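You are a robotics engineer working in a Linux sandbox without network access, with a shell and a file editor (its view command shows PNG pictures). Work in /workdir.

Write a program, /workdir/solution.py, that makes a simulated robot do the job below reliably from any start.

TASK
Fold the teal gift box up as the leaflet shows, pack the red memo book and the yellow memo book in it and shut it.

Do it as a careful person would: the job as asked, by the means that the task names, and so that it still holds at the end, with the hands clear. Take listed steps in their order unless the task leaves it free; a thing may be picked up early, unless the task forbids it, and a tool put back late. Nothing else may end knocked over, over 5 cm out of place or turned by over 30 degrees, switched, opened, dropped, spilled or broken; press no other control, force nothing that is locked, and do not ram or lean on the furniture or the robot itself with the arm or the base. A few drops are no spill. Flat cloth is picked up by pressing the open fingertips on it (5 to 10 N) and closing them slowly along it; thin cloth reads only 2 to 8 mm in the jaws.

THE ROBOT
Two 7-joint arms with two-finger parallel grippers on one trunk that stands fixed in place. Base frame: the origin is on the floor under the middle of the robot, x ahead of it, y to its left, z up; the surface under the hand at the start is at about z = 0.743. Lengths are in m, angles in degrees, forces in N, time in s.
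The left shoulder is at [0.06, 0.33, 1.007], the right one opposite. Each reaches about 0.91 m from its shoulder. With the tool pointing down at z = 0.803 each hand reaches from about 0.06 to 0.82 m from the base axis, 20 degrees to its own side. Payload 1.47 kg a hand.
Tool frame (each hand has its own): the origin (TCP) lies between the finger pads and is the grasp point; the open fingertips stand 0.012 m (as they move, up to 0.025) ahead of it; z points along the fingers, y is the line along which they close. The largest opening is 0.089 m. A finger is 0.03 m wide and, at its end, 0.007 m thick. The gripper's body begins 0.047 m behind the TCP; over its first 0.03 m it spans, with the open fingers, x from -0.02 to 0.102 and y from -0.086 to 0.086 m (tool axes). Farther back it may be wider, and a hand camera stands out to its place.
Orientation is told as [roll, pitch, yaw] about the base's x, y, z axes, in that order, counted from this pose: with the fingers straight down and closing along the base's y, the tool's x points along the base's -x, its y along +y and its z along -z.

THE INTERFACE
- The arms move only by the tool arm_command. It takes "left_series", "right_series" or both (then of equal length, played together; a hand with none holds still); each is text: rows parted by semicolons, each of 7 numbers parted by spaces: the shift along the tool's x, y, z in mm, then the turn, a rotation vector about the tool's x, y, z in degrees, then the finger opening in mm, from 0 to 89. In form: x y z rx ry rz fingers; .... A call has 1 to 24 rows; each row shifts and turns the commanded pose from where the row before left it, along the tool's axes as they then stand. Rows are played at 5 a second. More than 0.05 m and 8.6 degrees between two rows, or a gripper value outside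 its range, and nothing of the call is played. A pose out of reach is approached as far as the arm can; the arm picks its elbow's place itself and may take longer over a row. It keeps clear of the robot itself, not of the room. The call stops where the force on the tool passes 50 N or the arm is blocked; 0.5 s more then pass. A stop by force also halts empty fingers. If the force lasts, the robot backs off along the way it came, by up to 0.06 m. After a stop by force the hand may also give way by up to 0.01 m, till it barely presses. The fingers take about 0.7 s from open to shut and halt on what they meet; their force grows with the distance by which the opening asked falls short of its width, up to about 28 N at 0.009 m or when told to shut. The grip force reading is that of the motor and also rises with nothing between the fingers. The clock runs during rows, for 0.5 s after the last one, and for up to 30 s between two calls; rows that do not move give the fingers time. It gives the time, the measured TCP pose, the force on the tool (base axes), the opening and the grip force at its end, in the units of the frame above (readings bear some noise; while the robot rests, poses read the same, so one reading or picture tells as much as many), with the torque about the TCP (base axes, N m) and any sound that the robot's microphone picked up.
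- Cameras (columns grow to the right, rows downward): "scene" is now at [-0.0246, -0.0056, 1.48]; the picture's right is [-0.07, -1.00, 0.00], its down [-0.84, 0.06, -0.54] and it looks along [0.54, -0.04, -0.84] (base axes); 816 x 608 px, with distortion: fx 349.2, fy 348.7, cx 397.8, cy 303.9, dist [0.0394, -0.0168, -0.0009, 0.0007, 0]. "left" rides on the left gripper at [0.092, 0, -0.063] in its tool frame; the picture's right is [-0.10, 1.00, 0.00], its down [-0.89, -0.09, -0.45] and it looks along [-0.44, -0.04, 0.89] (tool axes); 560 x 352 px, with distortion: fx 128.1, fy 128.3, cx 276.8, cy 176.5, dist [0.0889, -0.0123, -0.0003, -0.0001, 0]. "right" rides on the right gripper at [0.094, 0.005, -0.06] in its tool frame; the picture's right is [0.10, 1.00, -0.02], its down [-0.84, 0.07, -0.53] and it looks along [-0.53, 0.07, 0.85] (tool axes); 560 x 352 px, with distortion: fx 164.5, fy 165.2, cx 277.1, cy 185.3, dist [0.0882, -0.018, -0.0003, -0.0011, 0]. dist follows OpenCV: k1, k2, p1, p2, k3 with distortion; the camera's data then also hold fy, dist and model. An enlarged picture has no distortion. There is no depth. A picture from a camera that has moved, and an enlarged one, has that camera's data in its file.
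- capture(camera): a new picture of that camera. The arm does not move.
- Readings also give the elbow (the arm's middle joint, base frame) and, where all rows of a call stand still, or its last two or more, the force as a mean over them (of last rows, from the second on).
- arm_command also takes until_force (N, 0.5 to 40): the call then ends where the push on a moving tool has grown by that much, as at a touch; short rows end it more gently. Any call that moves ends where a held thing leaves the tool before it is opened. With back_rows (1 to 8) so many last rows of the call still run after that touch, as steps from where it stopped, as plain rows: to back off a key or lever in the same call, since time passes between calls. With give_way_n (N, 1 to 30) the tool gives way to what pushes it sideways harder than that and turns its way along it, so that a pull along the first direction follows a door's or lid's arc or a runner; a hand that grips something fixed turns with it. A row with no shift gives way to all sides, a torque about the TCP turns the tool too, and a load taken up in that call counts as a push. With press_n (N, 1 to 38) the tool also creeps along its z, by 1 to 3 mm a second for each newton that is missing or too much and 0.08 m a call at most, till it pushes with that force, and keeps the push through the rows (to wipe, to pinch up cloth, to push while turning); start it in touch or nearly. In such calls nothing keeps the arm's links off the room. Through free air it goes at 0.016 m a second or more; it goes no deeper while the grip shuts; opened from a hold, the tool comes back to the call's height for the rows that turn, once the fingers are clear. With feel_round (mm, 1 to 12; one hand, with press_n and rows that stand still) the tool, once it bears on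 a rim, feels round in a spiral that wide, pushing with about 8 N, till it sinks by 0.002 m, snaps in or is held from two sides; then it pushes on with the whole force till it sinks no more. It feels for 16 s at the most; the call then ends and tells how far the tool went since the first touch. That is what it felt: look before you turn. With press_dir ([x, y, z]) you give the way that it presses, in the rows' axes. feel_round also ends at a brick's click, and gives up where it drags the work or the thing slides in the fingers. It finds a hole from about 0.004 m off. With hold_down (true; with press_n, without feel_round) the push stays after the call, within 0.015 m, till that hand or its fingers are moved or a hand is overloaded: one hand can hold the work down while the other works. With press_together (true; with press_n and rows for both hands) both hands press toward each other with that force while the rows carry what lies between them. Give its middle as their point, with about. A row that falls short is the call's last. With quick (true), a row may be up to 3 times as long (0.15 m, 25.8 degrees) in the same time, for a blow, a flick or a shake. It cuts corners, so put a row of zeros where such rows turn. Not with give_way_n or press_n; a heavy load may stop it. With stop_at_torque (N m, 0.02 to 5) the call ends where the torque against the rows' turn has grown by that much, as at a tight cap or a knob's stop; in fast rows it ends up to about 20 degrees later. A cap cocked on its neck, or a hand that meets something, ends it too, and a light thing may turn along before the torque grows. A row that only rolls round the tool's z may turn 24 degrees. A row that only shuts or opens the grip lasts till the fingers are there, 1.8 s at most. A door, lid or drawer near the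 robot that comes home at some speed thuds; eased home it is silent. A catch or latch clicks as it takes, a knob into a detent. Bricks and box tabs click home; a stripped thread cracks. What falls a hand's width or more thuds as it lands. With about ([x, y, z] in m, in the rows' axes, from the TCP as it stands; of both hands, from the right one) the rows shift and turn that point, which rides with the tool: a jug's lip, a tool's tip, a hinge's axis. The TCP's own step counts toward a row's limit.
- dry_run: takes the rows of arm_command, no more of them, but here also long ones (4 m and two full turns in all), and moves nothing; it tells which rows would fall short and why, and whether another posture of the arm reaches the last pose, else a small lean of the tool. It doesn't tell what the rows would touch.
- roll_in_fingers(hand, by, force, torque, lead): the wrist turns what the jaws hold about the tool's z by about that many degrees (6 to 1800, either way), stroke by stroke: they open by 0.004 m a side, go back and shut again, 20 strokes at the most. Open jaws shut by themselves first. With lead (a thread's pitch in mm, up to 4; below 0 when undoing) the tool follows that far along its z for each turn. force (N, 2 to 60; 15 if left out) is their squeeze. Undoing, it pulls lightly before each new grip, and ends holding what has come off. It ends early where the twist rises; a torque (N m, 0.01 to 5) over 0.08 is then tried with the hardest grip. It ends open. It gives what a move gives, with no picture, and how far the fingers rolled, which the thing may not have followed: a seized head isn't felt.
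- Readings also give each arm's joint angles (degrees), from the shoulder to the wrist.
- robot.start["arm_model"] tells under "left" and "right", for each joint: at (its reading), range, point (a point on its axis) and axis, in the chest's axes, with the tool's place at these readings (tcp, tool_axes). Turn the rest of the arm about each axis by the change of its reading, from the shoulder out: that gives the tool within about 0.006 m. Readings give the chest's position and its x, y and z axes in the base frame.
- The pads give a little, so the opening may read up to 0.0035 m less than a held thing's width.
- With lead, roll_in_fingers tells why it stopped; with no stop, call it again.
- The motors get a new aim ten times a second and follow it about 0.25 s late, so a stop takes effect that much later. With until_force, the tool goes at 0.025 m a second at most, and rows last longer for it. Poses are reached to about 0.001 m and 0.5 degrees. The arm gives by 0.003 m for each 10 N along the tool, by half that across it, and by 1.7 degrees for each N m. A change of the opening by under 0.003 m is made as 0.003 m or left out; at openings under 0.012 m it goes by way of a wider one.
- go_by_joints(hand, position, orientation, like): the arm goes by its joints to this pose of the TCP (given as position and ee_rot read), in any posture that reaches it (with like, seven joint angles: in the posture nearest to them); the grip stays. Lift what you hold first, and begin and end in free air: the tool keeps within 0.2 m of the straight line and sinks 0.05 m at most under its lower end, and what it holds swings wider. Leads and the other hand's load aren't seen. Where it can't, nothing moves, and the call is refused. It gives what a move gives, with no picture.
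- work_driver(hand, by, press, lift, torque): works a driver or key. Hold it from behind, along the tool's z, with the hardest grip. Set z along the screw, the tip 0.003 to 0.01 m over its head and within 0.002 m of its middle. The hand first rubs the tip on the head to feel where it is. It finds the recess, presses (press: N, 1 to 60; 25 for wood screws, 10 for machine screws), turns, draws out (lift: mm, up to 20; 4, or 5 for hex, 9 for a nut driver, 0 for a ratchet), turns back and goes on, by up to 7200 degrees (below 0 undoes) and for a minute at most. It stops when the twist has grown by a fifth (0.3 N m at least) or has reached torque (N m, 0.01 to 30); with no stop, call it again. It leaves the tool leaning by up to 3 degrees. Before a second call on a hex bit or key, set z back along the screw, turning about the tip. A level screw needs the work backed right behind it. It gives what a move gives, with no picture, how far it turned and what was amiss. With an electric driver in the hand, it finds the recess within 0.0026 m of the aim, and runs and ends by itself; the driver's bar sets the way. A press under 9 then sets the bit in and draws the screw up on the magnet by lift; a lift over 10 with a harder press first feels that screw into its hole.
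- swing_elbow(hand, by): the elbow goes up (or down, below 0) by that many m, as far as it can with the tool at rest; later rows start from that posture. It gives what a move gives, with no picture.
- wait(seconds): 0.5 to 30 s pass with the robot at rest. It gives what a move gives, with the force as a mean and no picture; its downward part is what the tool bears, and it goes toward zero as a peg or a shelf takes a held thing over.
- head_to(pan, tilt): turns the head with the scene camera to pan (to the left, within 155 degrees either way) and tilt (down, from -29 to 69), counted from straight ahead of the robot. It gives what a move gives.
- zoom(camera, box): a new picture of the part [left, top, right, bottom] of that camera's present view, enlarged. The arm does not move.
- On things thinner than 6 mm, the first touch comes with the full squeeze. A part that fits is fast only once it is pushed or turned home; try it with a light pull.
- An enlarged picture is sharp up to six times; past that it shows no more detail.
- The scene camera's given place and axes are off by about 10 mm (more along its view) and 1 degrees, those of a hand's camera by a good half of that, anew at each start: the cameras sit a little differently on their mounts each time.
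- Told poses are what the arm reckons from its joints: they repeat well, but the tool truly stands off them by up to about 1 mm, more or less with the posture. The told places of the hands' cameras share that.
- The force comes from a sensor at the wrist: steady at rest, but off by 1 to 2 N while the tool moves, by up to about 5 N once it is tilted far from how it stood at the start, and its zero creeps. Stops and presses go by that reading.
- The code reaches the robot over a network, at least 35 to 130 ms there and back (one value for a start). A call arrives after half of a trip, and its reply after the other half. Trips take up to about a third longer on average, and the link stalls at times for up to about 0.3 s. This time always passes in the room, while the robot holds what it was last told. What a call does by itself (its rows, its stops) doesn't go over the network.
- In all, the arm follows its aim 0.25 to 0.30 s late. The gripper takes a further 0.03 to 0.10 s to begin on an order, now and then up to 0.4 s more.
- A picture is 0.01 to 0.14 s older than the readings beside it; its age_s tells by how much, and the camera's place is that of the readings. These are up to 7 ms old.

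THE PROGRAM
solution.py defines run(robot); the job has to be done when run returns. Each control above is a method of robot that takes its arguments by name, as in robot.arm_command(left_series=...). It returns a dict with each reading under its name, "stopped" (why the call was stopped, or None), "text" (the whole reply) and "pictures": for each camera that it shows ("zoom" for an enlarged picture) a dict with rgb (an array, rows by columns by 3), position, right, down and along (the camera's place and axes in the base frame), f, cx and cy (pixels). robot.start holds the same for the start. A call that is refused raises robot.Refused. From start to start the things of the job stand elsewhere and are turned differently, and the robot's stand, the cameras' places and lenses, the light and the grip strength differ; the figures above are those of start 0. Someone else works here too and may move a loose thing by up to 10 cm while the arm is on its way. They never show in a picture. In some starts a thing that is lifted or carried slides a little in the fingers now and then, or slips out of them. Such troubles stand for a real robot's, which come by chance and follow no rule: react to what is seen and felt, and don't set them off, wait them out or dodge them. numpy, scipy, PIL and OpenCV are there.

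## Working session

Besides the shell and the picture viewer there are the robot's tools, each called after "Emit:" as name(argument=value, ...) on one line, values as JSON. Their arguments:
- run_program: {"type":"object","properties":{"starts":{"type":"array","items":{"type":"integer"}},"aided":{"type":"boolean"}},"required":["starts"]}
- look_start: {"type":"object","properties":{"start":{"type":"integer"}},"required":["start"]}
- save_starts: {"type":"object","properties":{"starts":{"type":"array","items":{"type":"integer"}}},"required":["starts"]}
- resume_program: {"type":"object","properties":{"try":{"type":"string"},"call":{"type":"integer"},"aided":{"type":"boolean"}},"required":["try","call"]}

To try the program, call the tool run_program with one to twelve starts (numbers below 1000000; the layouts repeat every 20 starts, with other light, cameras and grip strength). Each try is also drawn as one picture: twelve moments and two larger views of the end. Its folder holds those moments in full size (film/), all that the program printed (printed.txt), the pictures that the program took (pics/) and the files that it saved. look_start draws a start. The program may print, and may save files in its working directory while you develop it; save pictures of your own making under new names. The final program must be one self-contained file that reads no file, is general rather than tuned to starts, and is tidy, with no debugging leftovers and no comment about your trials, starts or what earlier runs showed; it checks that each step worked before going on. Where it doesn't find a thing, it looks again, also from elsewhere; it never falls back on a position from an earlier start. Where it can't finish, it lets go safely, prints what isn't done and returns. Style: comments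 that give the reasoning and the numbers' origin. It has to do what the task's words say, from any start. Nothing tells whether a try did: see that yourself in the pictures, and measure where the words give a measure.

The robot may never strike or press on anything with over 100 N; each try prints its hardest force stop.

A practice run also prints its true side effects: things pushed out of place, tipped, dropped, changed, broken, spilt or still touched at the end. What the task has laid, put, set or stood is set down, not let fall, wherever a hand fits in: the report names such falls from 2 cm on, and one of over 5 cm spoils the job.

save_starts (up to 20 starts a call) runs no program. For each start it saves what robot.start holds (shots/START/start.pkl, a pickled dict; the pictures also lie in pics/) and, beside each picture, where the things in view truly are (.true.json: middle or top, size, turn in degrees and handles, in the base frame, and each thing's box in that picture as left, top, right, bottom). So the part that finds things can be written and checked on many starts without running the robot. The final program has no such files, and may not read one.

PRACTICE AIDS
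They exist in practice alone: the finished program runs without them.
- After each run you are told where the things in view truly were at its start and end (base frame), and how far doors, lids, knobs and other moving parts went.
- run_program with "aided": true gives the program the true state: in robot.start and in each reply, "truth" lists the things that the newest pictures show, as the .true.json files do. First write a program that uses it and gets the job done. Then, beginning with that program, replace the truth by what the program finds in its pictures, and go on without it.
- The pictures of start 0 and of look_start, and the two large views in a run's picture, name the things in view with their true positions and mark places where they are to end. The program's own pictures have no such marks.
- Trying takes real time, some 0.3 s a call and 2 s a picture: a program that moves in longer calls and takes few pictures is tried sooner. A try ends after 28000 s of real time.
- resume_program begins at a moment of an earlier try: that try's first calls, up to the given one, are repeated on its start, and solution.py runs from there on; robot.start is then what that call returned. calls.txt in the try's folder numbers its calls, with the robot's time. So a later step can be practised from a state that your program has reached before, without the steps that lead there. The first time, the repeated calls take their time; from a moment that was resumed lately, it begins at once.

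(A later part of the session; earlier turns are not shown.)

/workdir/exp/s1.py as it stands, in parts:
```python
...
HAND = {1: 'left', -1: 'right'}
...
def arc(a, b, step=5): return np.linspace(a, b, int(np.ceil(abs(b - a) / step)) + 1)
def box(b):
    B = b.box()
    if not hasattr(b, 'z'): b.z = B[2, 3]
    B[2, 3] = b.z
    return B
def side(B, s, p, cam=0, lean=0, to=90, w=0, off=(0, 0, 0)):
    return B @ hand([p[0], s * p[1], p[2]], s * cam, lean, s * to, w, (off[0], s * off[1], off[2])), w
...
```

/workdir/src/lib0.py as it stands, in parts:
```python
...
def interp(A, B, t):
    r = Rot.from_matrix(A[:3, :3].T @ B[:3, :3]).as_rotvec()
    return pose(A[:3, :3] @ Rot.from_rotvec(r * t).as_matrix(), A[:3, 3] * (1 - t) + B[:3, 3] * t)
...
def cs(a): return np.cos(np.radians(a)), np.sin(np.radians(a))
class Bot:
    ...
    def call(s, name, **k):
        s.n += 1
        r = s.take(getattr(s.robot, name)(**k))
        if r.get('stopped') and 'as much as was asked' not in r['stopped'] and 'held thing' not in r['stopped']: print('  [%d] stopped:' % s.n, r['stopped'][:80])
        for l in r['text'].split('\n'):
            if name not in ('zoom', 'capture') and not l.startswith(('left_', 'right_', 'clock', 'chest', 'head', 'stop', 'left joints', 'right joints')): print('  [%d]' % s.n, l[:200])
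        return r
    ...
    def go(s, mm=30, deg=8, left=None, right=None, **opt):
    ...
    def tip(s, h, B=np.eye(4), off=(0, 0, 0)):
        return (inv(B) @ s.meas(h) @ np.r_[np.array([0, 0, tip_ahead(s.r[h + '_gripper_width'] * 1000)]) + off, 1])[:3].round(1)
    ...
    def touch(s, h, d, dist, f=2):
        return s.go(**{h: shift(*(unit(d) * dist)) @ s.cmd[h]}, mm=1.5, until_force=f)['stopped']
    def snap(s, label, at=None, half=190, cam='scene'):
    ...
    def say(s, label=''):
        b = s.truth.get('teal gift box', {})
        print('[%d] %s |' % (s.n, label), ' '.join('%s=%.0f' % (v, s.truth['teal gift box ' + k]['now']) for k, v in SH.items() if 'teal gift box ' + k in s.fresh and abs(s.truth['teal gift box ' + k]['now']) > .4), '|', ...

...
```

View /workdir/pics/m.png

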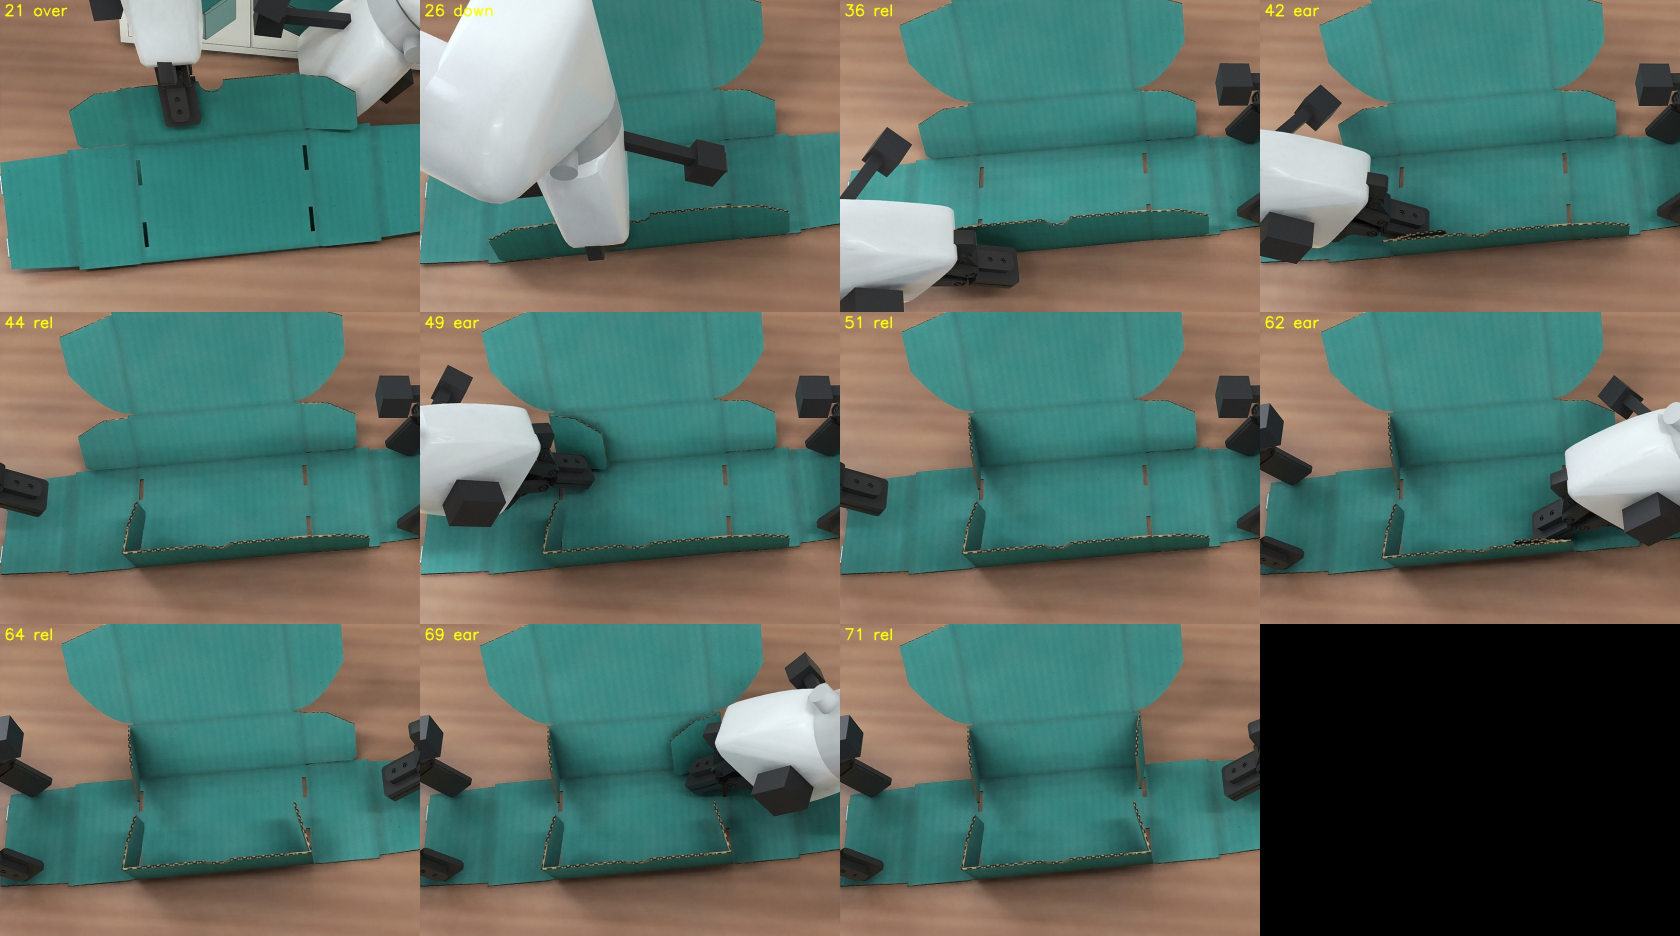

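```bash
cd /workdir && ls && cat src/lib0.py
```

```text
__pycache__
exp
geo0.py
mk.sh
mont.py
out.sh
pics
rect0.py
runs
shots
solution.py
src
start0
top.py
import json, time, re
class Halt(Exception): pass
import numpy as np, cv2
from scipy.spatial.transform import Rotation as Rot
DOWN = np.diag([-1.0, 1.0, -1.0])
def unit(v):
    v = np.asarray(v, float); return v / np.linalg.norm(v)
def rot(axis, deg): return Rot.from_rotvec(unit(axis) * np.radians(deg)).as_matrix()
def pose(R=np.eye(3), p=(0, 0, 0)):
    T = np.eye(4); T[:3, :3] = R; T[:3, 3] = p; return T
def shift(x=0, y=0, z=0): return pose(p=(x, y, z))
def about(point, axis, deg):
    R = rot(axis, deg); point = np.asarray(point, float); return pose(R, point - R @ point)
inv = np.linalg.inv
X, Y, Z = np.eye(3)
def tip_ahead(w):
    y = 35.465 - (88.9 - w) / 2
    return 12 + np.sqrt(55 ** 2 - y * y) - 42.04
def tool(tip, z, x, w=0, off=(0,0,0)):
    """TCP pose with the fingertip point (plus off, tool axes) at tip."""
    z = unit(z); y = unit(np.cross(z, x)); x = np.cross(y, z)
    R = np.stack([x, y, z], 1)
    return pose(R, np.asarray(tip, float) - R @ (np.array([0, 0, tip_ahead(w)]) + off))
def interp(A, B, t):
    r = Rot.from_matrix(A[:3, :3].T @ B[:3, :3]).as_rotvec()
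    return pose(A[:3, :3] @ Rot.from_rotvec(r * t).as_matrix(), A[:3, 3] * (1 - t) + B[:3, 3] * t)
def swing(R, h):
    z = R[:, 2]; ax = np.cross(-Z, z); n = np.linalg.norm(ax)
    tv = ax / n * np.arctan2(n, -z[2]) if n > 1e-9 else np.zeros(3)
    x = Rot.from_rotvec(-tv).apply(R[:, 0]); lo = -200 if h == 'left' else -160
    return np.r_[np.degrees(tv[:2]), (np.degrees(np.arctan2(x[1], x[0])) - lo) % 360 + lo]
def unswing(a):
    return Rot.from_rotvec([a[0], a[1], 0], degrees=True).as_matrix() @ rot(Z, a[2] + 180) @ DOWN
def hand(tip, cam=0, lean=0, to=0, w=0, off=(0, 0, 0)):
    """cam: azimuth of the camera side; the body leans by lean degrees toward azimuth to."""
    R = rot(rot(Z, to) @ Y, lean) @ rot(Z, cam + 180) @ DOWN
    return pose(R, np.asarray(tip, float) - R @ (np.array([0, 0, tip_ahead(w)]) + off))
def gap(A, B):
    return np.linalg.norm(A[:3, 3] - B[:3, 3]), np.degrees(Rot.from_matrix(A[:3, :3].T @ B[:3, :3]).magnitude())
SH={'front wall':'F','back wall':'B','left outer wall':'LO','right outer wall':'RO','left wall top':'LT','right wall top':'RT','left inner wall':'LI','right inner wall':'RI','left front ear':'LFE','right front ear':'RFE','left back ear':'LBE','right back ear':'RBE','lid':'LID','left lid wing':'LW','right lid wing':'RW','tuck flap':'TK'}
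N0 = 0
def cs(a): return np.cos(np.radians(a)), np.sin(np.radians(a))
class Bot:
    def __init__(s, robot):
        s.robot = robot; s.r = robot.start; s.truth = {}; s.n = 0
        s.take(robot.start)
        s.cmd = {h: s.meas(h) for h in ('left', 'right')}
        s.w = {h: min(89, s.r[h + '_gripper_width'] * 1000) for h in s.cmd}
        for h in s.w:
            if s.w[h] < 4: s.w[h] = 0
        s.n = N0
    def take(s, r):
        if 'left_position' in r: s.r = r
        s.fresh = set()
        for t in r.get('truth') or []:
            s.truth[t['name']] = t; s.fresh.add(t['name'])
        return r
    def call(s, name, **k):
        s.n += 1
        r = s.take(getattr(s.robot, name)(**k))
        if r.get('stopped') and 'as much as was asked' not in r['stopped'] and 'held thing' not in r['stopped']: print('  [%d] stopped:' % s.n, r['stopped'][:80])
        for l in r['text'].split('\n'):
            if name not in ('zoom', 'capture') and not l.startswith(('left_', 'right_', 'clock', 'chest', 'head', 'stop', 'left joints', 'right joints')): print('  [%d]' % s.n, l[:200])
        return r
    def meas(s, h):
        return pose(Rot.from_euler('xyz', s.r[h + '_ee_rot'], degrees=True).as_matrix() @ DOWN, np.array(s.r[h + '_position']) * 1000)
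    def force(s, h): return np.array(s.r[h + '_wrist_force'])
    def box(s):
        b = s.truth['teal gift box']
        return pose(rot(Z, b['yaw'] + 90), np.array(b['centre']) * 1000 - [0, 0, 1])
    def steps(s, h, way, mm, deg):
        out = []; A, wa = s.cmd[h], s.w[h]
        for item in way:
            B, wb = item if isinstance(item, tuple) else (item, wa)
            sa, sb = swing(A[:3, :3], h), swing(B[:3, :3], h)
            d = gap(A, B)[0]; n = max(1, int(np.ceil(max(d / mm, np.linalg.norm(sb - sa) / deg) - 1e-6)))
            while True:
                seg = [(pose(unswing(sa + (sb - sa) * t), A[:3, 3] * (1 - t) + B[:3, 3] * t), wa + (wb - wa) * t) for t in np.arange(n + 1) / n]
                if max(gap(p[0], q[0])[1] for p, q in zip(seg, seg[1:])) < 8.5: break
                n += 1
            out += seg[1:]
            A, wa = B, wb
        return out
    def go(s, mm=30, deg=8, left=None, right=None, **opt):
        ways = {h: s.steps(h, w if isinstance(w, list) else [w], mm, deg) for h, w in (('left', left), ('right', right)) if w is not None}
        n = max(map(len, ways.values()))
        for w in ways.values(): w += [w[-1]] * (n - len(w))
        i = 0
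        while i < n:
            k = {}
            for h, w in ways.items():
                rows = []; A = s.cmd[h]
                for B, wb in w[i:i + 24]:
                    D = inv(A) @ B
                    rv = Rot.from_matrix(D[:3, :3]).as_rotvec(degrees=True)
                    if np.linalg.norm(rv) > 8.55 or np.linalg.norm(D[:3,3]) > 49.5:
                        f = min(8.55 / (np.linalg.norm(rv)+1e-9), 49.5 / (np.linalg.norm(D[:3,3])+1e-9)); D = interp(np.eye(4), D, f); rv = rv * f
                    rv = rv.round(1); D = pose(Rot.from_rotvec(rv, degrees=True).as_matrix(), D[:3, 3].round(1))
                    rows.append(' '.join('%.1f' % v for v in (*D[:3, 3], *rv, wb))); A = A @ D
                s.cmd[h], s.w[h] = A, wb
                k[h + '_series'] = '; '.join(rows)
            r = s.call('arm_command', **k, **opt)
            if 'out of reach' in r['text']: s.fail('reach %s' % [s.r[h + '_joint angles'] for h in ways])
            if r['stopped'] or 'press_n' in opt:
                for h in ways: s.cmd[h] = s.meas(h)
            if r['stopped']:
                if 'as much as was asked' in r['stopped']: break
                if 'held thing' not in r['stopped']: s.fail(r['stopped'])
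                m = re.search(r'row (\d+)', r['stopped']); i = min(n - 1, i + max(0, int(m.group(1)) - 1)) if m else min(n - 1, i + 23); continue
            for h in ways:
                d, a = gap(s.cmd[h], s.meas(h))
                if d > 12 or a > 3: print('  [%d] %s off by %.1f mm %.1f deg' % (s.n, h, d, a), s.force(h))
            i += 24
        return r
    def fail(s, why):
        s.snap('FAIL', half=300); raise Halt(why)
    from_meas = False
    def tip(s, h, B=np.eye(4), off=(0, 0, 0)):
        return (inv(B) @ s.meas(h) @ np.r_[np.array([0, 0, tip_ahead(s.r[h + '_gripper_width'] * 1000)]) + off, 1])[:3].round(1)
    def hold(s, h, n=12):
        d = s.cmd[h][:3, :3].T @ -Z
        return s.go(**{h: [s.cmd[h]] * 4}, press_n=n, hold_down=True, press_dir=[float(v) for v in d])
    def free(s, h, dz=20):
        s.cmd[h] = s.meas(h); s.go(**{h: shift(z=dz) @ s.cmd[h]}, mm=10); s.cmd[h] = s.meas(h)
    def touch(s, h, d, dist, f=2):
        return s.go(**{h: shift(*(unit(d) * dist)) @ s.cmd[h]}, mm=1.5, until_force=f)['stopped']
    def snap(s, label, at=None, half=190, cam='scene'):
        c = s.robot.start['pictures'].get('scene') if cam == 'scene' and not hasattr(s, 'sc') else getattr(s, 'sc', None)
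        if c is None or cam != 'scene':
            c = s.call('capture', camera=cam)['pictures'][cam]
        if cam == 'scene': s.sc = c
        at = s.box()[:3, 3] + [30, 0, 30] if at is None else np.asarray(at)[:3]
        P = at / 1000 - c['position']; z = P @ c['along']
        u, v = P @ c['right'] / z * c['f'] + c['cx'], P @ c['down'] / z * c['f'] + c['cy']; a = half / 1000 / z * c['f']
        H, W = c['rgb'].shape[:2]
        r = s.call('zoom', camera=cam, box=[int(max(0, u - a)), int(max(0, v - a * .75)), int(min(W, u + a)), int(min(H, v + a * .75))])
        im = r['pictures']['zoom']['rgb'][:, :, ::-1].copy()
        cv2.putText(im, '%d %s' % (s.n, label), (8, 30), 0, 1, (0, 255, 255), 2)
        cv2.imwrite('s%03d.jpg' % s.n, im)
        s.say(label)
    def say(s, label=''):
        b = s.truth.get('teal gift box', {})
        print('[%d] %s |' % (s.n, label), ' '.join('%s=%.0f' % (v, s.truth['teal gift box ' + k]['now']) for k, v in SH.items() if 'teal gift box ' + k in s.fresh and abs(s.truth['teal gift box ' + k]['now']) > .4), '|', b.get('centre'), b.get('yaw'), b.get('tilt'), 'FL', s.force('left'), 'FR', s.force('right'))

def run(robot):
    b = Bot(robot)
    try: main(b)
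    except Halt as e: print('HALT', e)
```

```bash
cd /workdir && cat exp/s1.py && cat exp/r.py && cat mk.sh out.sh mont.py && ls tries 2>/dev/null; ls -d */
```

```text
np.set_printoptions(precision=1, suppress=True)
HAND = {1: 'left', -1: 'right'}
def up(b, h, dz): return shift(z=dz) @ b.cmd[h]
def ang(b, k): return b.truth['teal gift box ' + k]['now']
def arc(a, b, step=5): return np.linspace(a, b, int(np.ceil(abs(b - a) / step)) + 1)
def box(b):
    B = b.box()
    if not hasattr(b, 'z'): b.z = B[2, 3]
    B[2, 3] = b.z
    return B
def side(B, s, p, cam=0, lean=0, to=90, w=0, off=(0, 0, 0)):
    return B @ hand([p[0], s * p[1], p[2]], s * cam, lean, s * to, w, (off[0], s * off[1], off[2])), w
def hold_at(b, s, u, v, n=36, lean=55, w=70, high=60):
    B = box(b); h = HAND[s]; H = lambda z: side(B, s, [u, v, z], -90, lean, w=w, off=(-15, 0, 0))
    b.go(**{h: [H(high), H(8)]}); b.touch(h, -Z, 15); b.hold(h, n)
def pry(b, h, e, az, length, push, top):
    B = box(b); d = np.array([*cs(az), 0]); hinge = np.array([*e, 0]) + length * d; off = (15, 0, 0)
    L = lambda r, z, lean=2: (B @ hand(hinge - r * d + z * Z, cam=az, lean=lean, to=az, off=off), 0)
    b.go(**{h: [L(length + 7, 50), L(length + 7, 6)]}); b.touch(h, -Z, 15); z0 = b.tip(h, B, off)[2] - .9
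    def P(a):
        c, s = cs(a); r = length - np.interp(a, [0, 15, 30, 50, 80], [push, push - .5, 3.7, 4.7, 12])
        return L(r * c + s, z0 + r * s, np.interp(a, [2, 16, 60, 90], [2, -15, -15, 0]))
    S = L(length + 5, z0)
    b.go(**{h: [S, P(0), L(length - push, 9), L(length + 5, 9), S, P(0)]}, mm=2.5); b.say('first')
    b.go(**{h: [P(a) for a in arc(0, 24, 2)]}, mm=4); b.say('24')
    b.go(**{h: [P(a) for a in arc(24, top)]}, mm=6); b.say('top')
    b.go(**{h: [L(length + 10, 40), L(length + 10, 80)]}); b.say('rest')
def walls(b):
    b.go(left=side(box(b), 1, [-120, 50, 150]))
    hold_at(b, -1, 5, 66, w=0, high=150)
    pry(b, 'left', (-110.3, -25), 0, 56.7, 6, 72)
    B = box(b); G = lambda u, z, w=0: side(B, 1, [u, 30, z], -90, w=w)
    b.go(left=[G(-80, 70, 70), G(-80, 20, 70)])
    b.go(left=[G(-47 - w / 2, 20, w) for w in arc(70, 13)] + [G(-53.6, 20)] * 4); b.say('pinch')
    b.free('right'); hold_at(b, -1, 200, 55, w=0, high=20, n=34, lean=45)
    def A(a, pre=1):
        c, s = cs(a); r = 107.2 - pre * np.interp(a, [0, 8, 30, 90], [0, 3, 2, 0]); lean = np.interp(a, [80, 140], [0, 20])
        return side(B, 1, [53.6 - r * c, 30, r * s], -90, lean, 0, off=(0, 0, 20))
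    for a0, a1 in ((0, 40), (40, 147)):
        b.go(left=[A(a) for a in arc(a0, a1, 4)]); b.say('flip')
    b.call('wait', seconds=8); b.snap('over')
    b.go(left=[A(a, 0) for a in arc(147, 88)]); b.free('right'); b.go(right=[side(B, -1, [200, 230, 100], -90, 40), side(B, -1, [160, 260, 120], -90, 40)]); b.say('free')
    b.go(left=[A(a, 0) for a in arc(88, 0, 4)]); b.snap('down')
    b.go(right=side(B, -1, [0, 260, 120], -90, 40))
    hold_at(b, -1, 0, 175, w=80, high=50, lean=40)
    b.go(left=[G(-53.6, 20, 20)] * 2 + [G(-75, 25, 50), G(-75, 80, 50)]); b.say('open')
def crease(b):
    B = box(b); e = -1
    def F(a):
        c, s = cs(a); d = 15 * abs(s) + 3 * abs(c)
        return side(B, 1, [e * (53.6 + 42 * c + d * s), 40, 42 * s - d * c], 0, 52, 100)
    b.go(left=[side(B, 1, [-120, 55, 80], 0, 52), side(B, 1, [-120, 55, 30], 0, 52), F(45)])
    b.go(left=[F(a) for a in arc(45, 148)], mm=6); b.call('wait', seconds=8); b.say('over')
    b.go(left=[F(a) for a in arc(140, 65, 10)]); b.snap('rel')
def ear(b, s, e):
    B = box(b); h = HAND[s]
    def E(a, r=33):
        c, n = cs(a); yaw = np.interp(a, [60, 150], [0, 20 if e > 0 else 0])
        return side(B, s, [e * (55 - r * n + 16 * np.clip(3 * c, -1, 1)), 78.3 + r * c + 3, 13], yaw, 52, 90 + yaw)
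    out = lambda u, z=40: side(B, s, [u, 150, z], 0, 52)
    b.go(**{h: [out(e * 85), E(-15)]})
    b.go(**{h: [E(a) for a in arc(-15, 175, 8)]}, mm=7); b.call('wait', seconds=8); b.snap('ear')
    b.go(**{h: [E(a) for a in arc(170, 90, 20)] + [out(0, 20), out(0)]}); b.snap('rel')
def walls2(b):
    crease(b); b.go(left=side(box(b), 1, [-95, 150, 40], 0, 52)); ear(b, 1, -1); ear(b, 1, 1)
    hold_at(b, 1, 0, 175, w=80, high=50, lean=40); b.free('right', 40)
    b.go(right=side(box(b), -1, [0, 160, 60], 0, 52))
    ear(b, -1, -1); ear(b, -1, 1)
def main(b): walls(b); walls2(b)
#!/bin/bash
cd /workdir; cat src/lib0.py "$@" > solution.py; python3 -m py_compile solution.py
#!/bin/bash
cd /workdir; d=$(ls -d runs/* | sort -t/ -k2 -n | tail -1); python3 -c "
s=open('$d/printed.txt').read(); print(s[:max(0,len(s)-1850)])"; python3 mont.py "$@"
import sys,glob,cv2,numpy as np,os
# usage: mont.py [cols] [width] [first] [last] ; newest run unless RUN is set
run=os.environ.get('RUN') or sorted(glob.glob('/workdir/runs/*'),key=lambda p:int(os.path.basename(p).split('_')[0]))[-1]
a=[int(x) for x in sys.argv[1:]]+[None]*4
cols=a[0] or 3; w=a[1] or 520
fs=sorted(glob.glob(run+'/**/s[0-9]*.jpg',recursive=True))[a[2]:a[3]]
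h=int(w*.745); rows=-(-len(fs)//cols); M=np.zeros((rows*h,cols*w,3),np.uint8)
for i,f in enumerate(fs):
    im=cv2.imread(f); k=min(w/im.shape[1],h/im.shape[0]); im=cv2.resize(im,None,fx=k,fy=k,interpolation=cv2.INTER_AREA)[:h,:w]
    M[i//cols*h:i//cols*h+im.shape[0],i%cols*w:i%cols*w+im.shape[1]]=im
cv2.imwrite('/workdir/pics/m.png',M); print(run,len(fs))
__pycache__/
exp/
pics/
runs/
shots/
src/
start0/
```

```bash
cd /workdir && ls runs runs/029_start12 runs/029_start12/film start0 start0/pics shots/12 shots/12/pics && cat runs/029_start12/calls.txt | cut -c1-110 | tail -30
```

```text
runs:
002_start4
003_start12
004_start12
005_start12
006_start12
007_start12
008_start12
009_start12
010_start12
011_start12
012_start12
013_start12
014_start12
015_start12
016_start12
017_start12
018_start12
019_start12
020_start12
021_start12
022_start12
023_start12
024_start12
025_start12
026_start12
027_start12
028_start12
029_start12

runs/029_start12:
calls.txt
film
film.png
pics
printed.txt
s021.jpg
s026.jpg
s036.jpg
s042.jpg
s044.jpg
s049.jpg
s051.jpg
s062.jpg
s064.jpg
s069.jpg
s071.jpg
solution.py

runs/029_start12/film:
00_0s.png
01_11s.png
02_29s.png
03_44s.png
04_63s.png
05_80s.png
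06_93s.png
07_115s.png
08_133s.png
09_152s.png
10_186s.png
11_199s.png

shots/12:
pics
start.pkl

shots/12/pics:
000_left.json
000_left.png
000_left.true.json
000_right.json
000_right.png
000_right.true.json
000_scene.json
000_scene.png
000_scene.true.json

start0:
pics

start0/pics:
000_left.json
000_left.png
000_right.json
000_right.png
000_scene.json
000_scene.png
42 123.8 s zoom
43 126.3 s arm_command
44 126.3 s zoom
45 128.0 s arm_command
46 133.4 s arm_command
47 135.0 s arm_command
48 143.6 s wait
49 143.6 s zoom
50 146.2 s arm_command
51 146.3 s zoom
52 149.7 s arm_command
53 151.6 s arm_command
54 153.1 s arm_command
55 154.4 s arm_command
56 156.4 s arm_command
57 159.4 s arm_command
58 161.2 s arm_command
59 166.6 s arm_command
60 168.2 s arm_command
61 176.7 s wait
62 176.8 s zoom
63 179.2 s arm_command
64 179.3 s zoom
65 181.1 s arm_command
66 186.5 s arm_command
67 188.1 s arm_command
68 196.7 s wait
69 196.7 s zoom
70 199.1 s arm_command
71 199.2 s zoom
```

View /workdir/start0/pics/000_scene.png

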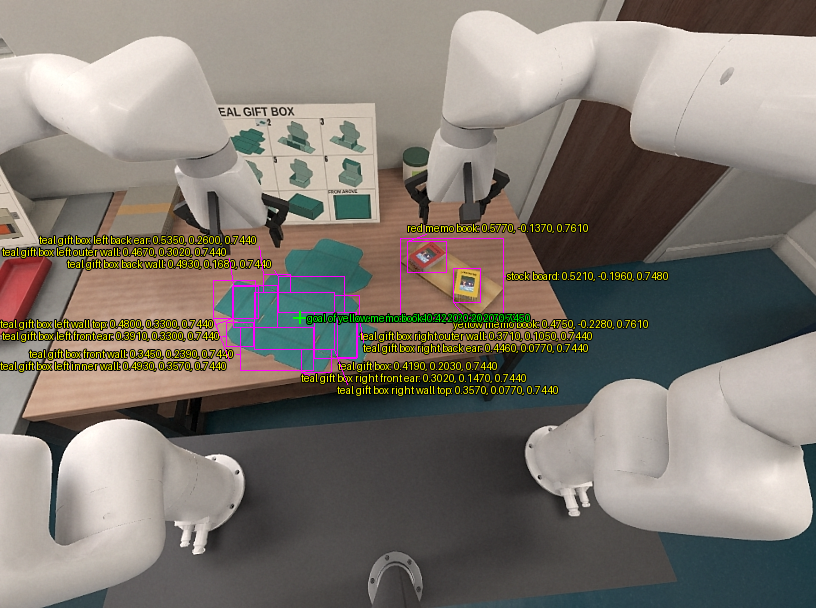

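View /workdir/pics/m.png

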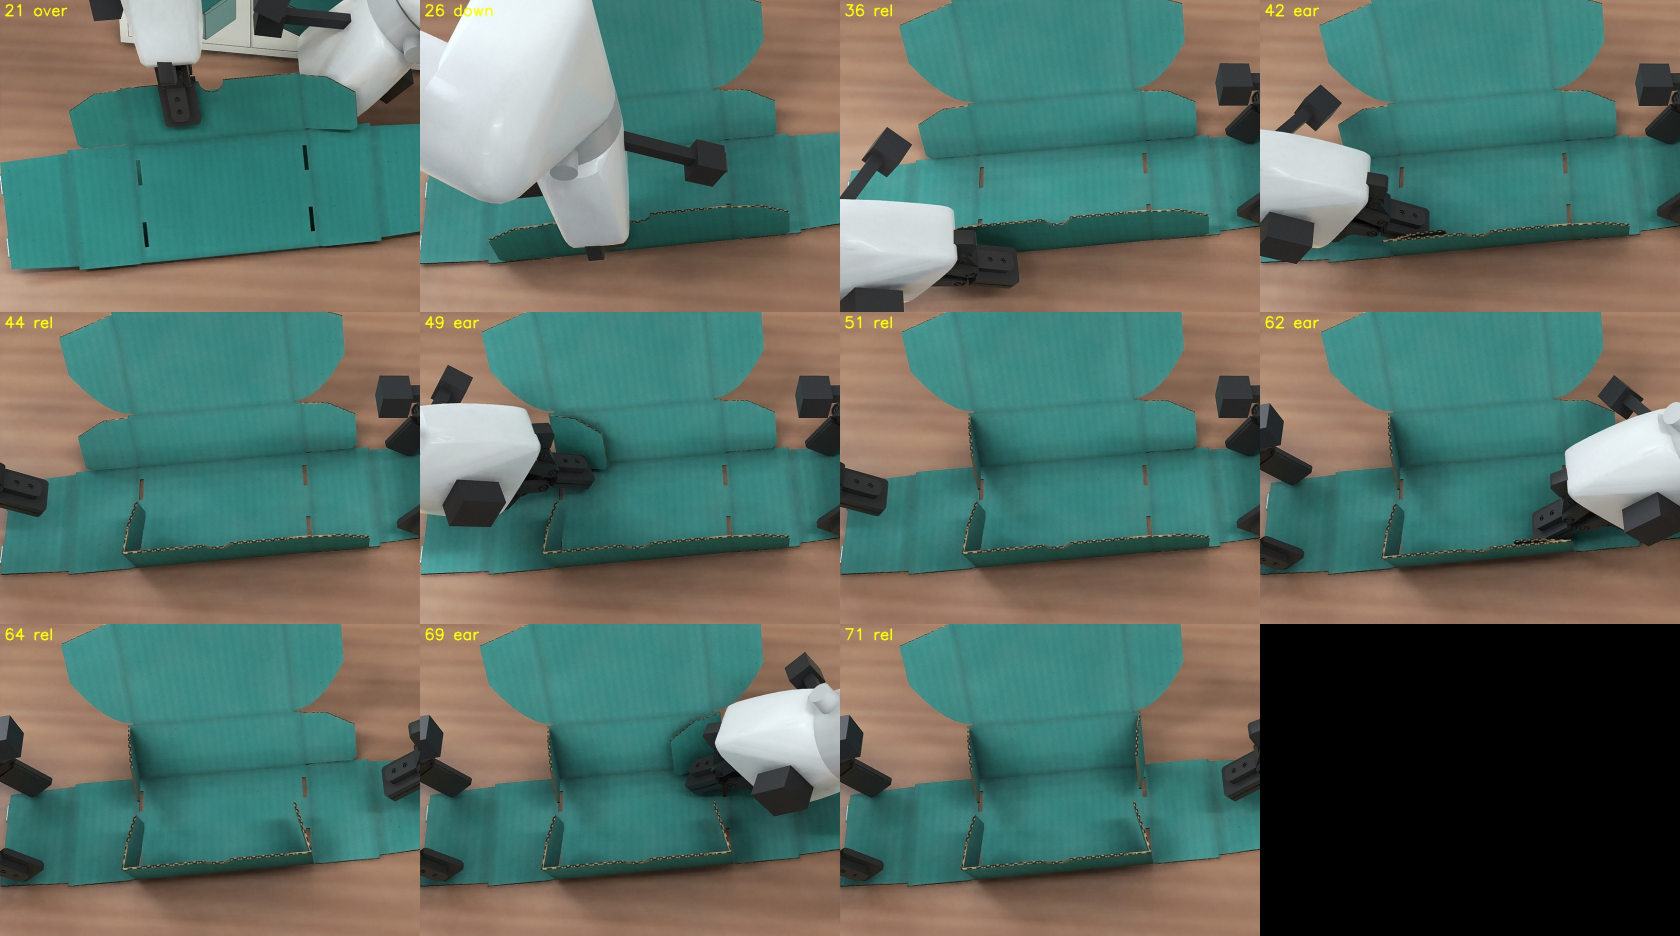

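```bash
cd /workdir && cut -c1-170 runs/029_start12/printed.txt; python3 - <<'E'
import json
t=json.load(open('shots/12/pics/000_scene.true.json'))
t=t if isinstance(t,list) else t.get('things',t)
for x in t[:6]: print(x)
E
```

```text
[7] first |  | [0.44, 0.101, 0.736] -87.0 0 FL [-10.5  -1.5   6.7] FR [-2.9 -7.  34.1]
[8] 24 | F=18 | [0.441, 0.101, 0.736] -87.0 0 FL [-5.9  1.1 -0.8] FR [-2.7 -6.1 35.4]
[9] top | F=70 | [0.442, 0.101, 0.736] -87.0 0 FL [-2.2 -0.3  0.4] FR [-1.9 -5.7 34.9]
[10] rest | F=32 | [0.442, 0.101, 0.736] -87.0 0 FL [-0.1 -0.2 -0.2] FR [-1.7 -5.8 35.4]
[12] pinch | F=90 | [0.442, 0.102, 0.736] -87.0 0 FL [-2.7 -1.6  0.5] FR [-1.3 -4.9 34.8]
  [13] right off by 19.1 mm 1.7 deg [0.7 0.2 1. ]
[17] flip | F=54 B=32 LID=4 RW=1 | [0.456, 0.104, 0.772] -87.0 36 FL [-4.7  2.3  1.5] FR [-11.1  -8.5  32.4]
[19] flip | F=-37 B=142 LO=-2 RO=-2 RFE=-14 RBE=-1 LID=4 RW=1 | [0.543, 0.109, 0.77] -87.0 146 FL [0.6 2.6 6.2] FR [-10.1  -7.5  33.2]
[21] over | F=-37 B=142 LO=-2 RO=-2 RFE=-14 RBE=-1 LID=4 RW=1 | [0.543, 0.109, 0.77] -87.0 146 FL [0.9 2.4 5.8] FR [-9.5 -7.  32.9]
  [23] right off by 19.4 mm 0.8 deg [1.1 0.7 5.7]
[24] free | F=5 B=87 LO=-1 RO=-1 RFE=-1 | [0.495, 0.105, 0.79] -87.0 87 FL [-0.2 -0.2  0.1] FR [ 0.2 -0.4 -0.1]
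[26] down | F=90 B=69 LO=1 RO=1 RFE=-1 | [0.443, 0.102, 0.736] -87.0 0 FL [0.1 0.1 0.9] FR [ 0.  -0.1 -0.1]
[31] open | F=50 B=69 LO=0 RI=0 RFE=-1 RW=1 | [0.443, 0.102, 0.736] -87.0 0 FL [-0.2  0.1 -0.4] FR [-5.1 -4.3 37.8]
[34] over | F=145 B=69 RT=-0 RI=0 LFE=-8 RFE=-8 | [0.445, 0.103, 0.736] -88.0 0 FL [-1.3  2.3  2.9] FR [-3.7 -3.7 36.1]
[36] rel | F=86 RT=-0 RI=0 LFE=-1 RFE=-1 RW=1 | [0.445, 0.103, 0.736] -88.0 0 FL [0.6 2.3 0.6] FR [-3.8 -3.7 36.2]
[42] ear | F=73 B=69 RT=-0 RI=0 LFE=170 RFE=-1 | [0.445, 0.103, 0.736] -88.0 0 FL [1.2 2.4 0.7] FR [-3.8 -3.5 36. ]
[44] rel | RT=-0 RI=0 LFE=101 RFE=-1 RW=1 | [0.445, 0.103, 0.736] -88.0 0 FL [0.5 2.  0.7] FR [-4.1 -3.6 36.1]
[49] ear | B=64 RT=-0 RI=0 LFE=101 RFE=-1 LBE=162 | [0.445, 0.103, 0.736] -88.0 0 FL [-0.3  2.9  0.7] FR [-4.  -3.4 35.9]
[51] rel | RT=-0 RI=0 LFE=101 RFE=-1 LBE=96 RW=1 | [0.445, 0.103, 0.736] -88.0 0 FL [0.1 2.2 0.8] FR [-4.1 -3.8 35.8]
[62] ear | F=70 B=64 RT=-0 LFE=101 RFE=172 LBE=96 | [0.445, 0.103, 0.736] -88.0 0 FL [-7.1 -0.9 36.1] FR [ 1.6 -0.8  0. ]
[64] rel | RT=-0 LFE=101 RFE=103 LBE=96 RW=1 | [0.445, 0.103, 0.736] -88.0 0 FL [-7.2 -0.5 36.7] FR [ 0.2 -0.2  0.4]
[69] ear | B=66 RT=-0 LFE=101 RFE=103 LBE=96 RBE=163 RW=1 | [0.445, 0.103, 0.736] -88.0 0 FL [-6.6 -0.3 35.8] FR [-0.4 -0.3  0.5]
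[71] rel | RT=-0 LFE=101 RFE=103 LBE=96 RBE=97 RW=1 | [0.446, 0.103, 0.736] -88.0 0 FL [-6.6 -0.2 35.8] FR [ 0.  -0.1  0.1]
{'name': 'teal gift box', 'centre': [0.437, 0.099, 0.736], 'size': [0.161, 0.107, 0.002], 'yaw': -86.0, 'tilt': 0, 'foot_top_z': [0.735, 0.737], 'box': [300, 283, 378, 335]}
{'name': 'red memo book', 'centre': [0.435, -0.299, 0.753], 'size': [0.055, 0.089, 0.016], 'yaw': -137.0, 'tilt': 0, 'foot_top_z': [0.745, 0.761], 'box': [502, 275, 548, 317]}
{'name': 'teal gift box inside', 'top': [0.441, 0.099, 0.737], 'size': [0.122, 0.081], 'yaw': -86.0}
{'name': 'yellow memo book', 'centre': [0.467, -0.211, 0.753], 'size': [0.055, 0.089, 0.016], 'yaw': -166.0, 'tilt': 0, 'foot_top_z': [0.745, 0.761], 'box': [456, 269, 506, 302]}
{'name': 'stock board', 'centre': [0.452, -0.254, 0.74], 'size': [0.117, 0.23, 0.01], 'yaw': -19.0, 'tilt': 0, 'foot_top_z': [0.735, 0.745], 'box': [443, 259, 559, 329]}
{'name': 'teal gift box left outer wall', 'centre': [0.428, 0.208, 0.736], 'moves': 'turns', 'axis': [1.0, 0.07, 0.0], 'pivot': [0.431, 0.179, 0.736], 'now': -0.0, 'shut_open': [90.0, 0.0], 'box': [271, 291, 300, 339]}
```

```bash
cd /workdir && cat > exp/s2.py <<'E'
def flap(b, s):
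    B = box(b); h = HAND[s]; off = (15, 0, 0)
    L = lambda v, z, lean=-2: side(B, s, [0, v, z], -90, lean, off=off)
    b.go(**{h: [L(205, 50), L(205, 6)]}); b.touch(h, -Z, 15); z0 = b.tip(h, B, off)[2] - .9
    def P(a):
        c, n = cs(a); r = 55.2 - np.interp(a, [0, 15, 30], [5, 4.5, 3.7])
        return L(142.8 + r * c + n, z0 + r * n, np.interp(a, [2, 16], [-2, 15]))
    def Q(a):
        c, n = cs(a); r = np.interp(a, [11, 20, 45, 90], [110.5, 107, 98, 92])
        return L(80.7 + r * c + n, r * n, np.interp(a, [11, 16, 45, 90], [15, 45, 45, 5]))
    S = L(203, z0)
    b.go(**{h: [S, P(0), L(193, 9), L(203, 9), S, P(0)]}, mm=2.5); b.say('first')
    b.go(**{h: [P(a) for a in arc(0, 24, 2)]}, mm=4); b.snap('24')
    b.go(**{h: [Q(a) for a in arc(11, 20, 2)]}, mm=6); b.say('20')
    b.go(**{h: [Q(a) for a in arc(20, 50, 5)]}, mm=10); b.say('50')
    b.go(**{h: [Q(a) for a in arc(50, 100, 5)]}, mm=10); b.call('wait', seconds=4); b.snap('100')
    b.go(**{h: L(190, 90, 0)}); b.snap('rest')
def roll(b, s):
    B = box(b); h = HAND[s]
    def G(v, z, w, out, front=15):
        return side(B, s, [-8, v, z], -180, np.hypot(out, front), np.degrees(np.arctan2(out, -front)), w, (0, -w / 2, 0))
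    def F(a, r=33):
        c, n = cs(a); c2, n2 = cs(a / 2)
        v = 80.7 - 4.8 * n2 - r * n + c + np.interp(a, [60, 100], [4.6, 0]); z = 57.3 + 4.8 * c2 + r * c + n + 4
        out = np.interp(a, [110, 165], [15, 0])
        return G(v, z, max(0, (np.interp(a, [90, 125], [94, 82]) - v) / cs(out)[0]), out)
    b.go(**{h: [G(190, 90, 0, 15), G(170, 60, 0, 15), G(130, 80, 0, 15), F(0)]}); b.snap('0')
    for a0, a1 in ((0, 90), (90, 130), (130, 160)):
        b.go(**{h: [F(a) for a in arc(a0, a1, 8)]}, mm=10); b.snap(str(a1))
    b.go(**{h: [F(170), F(180)] + [G(78.3 - 2, 28, 4, 0)] * 3}); b.snap('shut'); print(b.r[h + '_gripper_width'], b.r[h + '_finger_force'])
    b.go(**{h: [G(78.3 - 15, 28, 30, 0)] * 3}); b.snap('open')
E
cat > exp/r.py <<'E'
N0 = 71
def main(b):
    b.call('capture', camera='scene'); flap(b, -1); roll(b, -1)
E
./mk.sh exp/s1.py exp/s2.py exp/r.py
```

```text
(no output)
```

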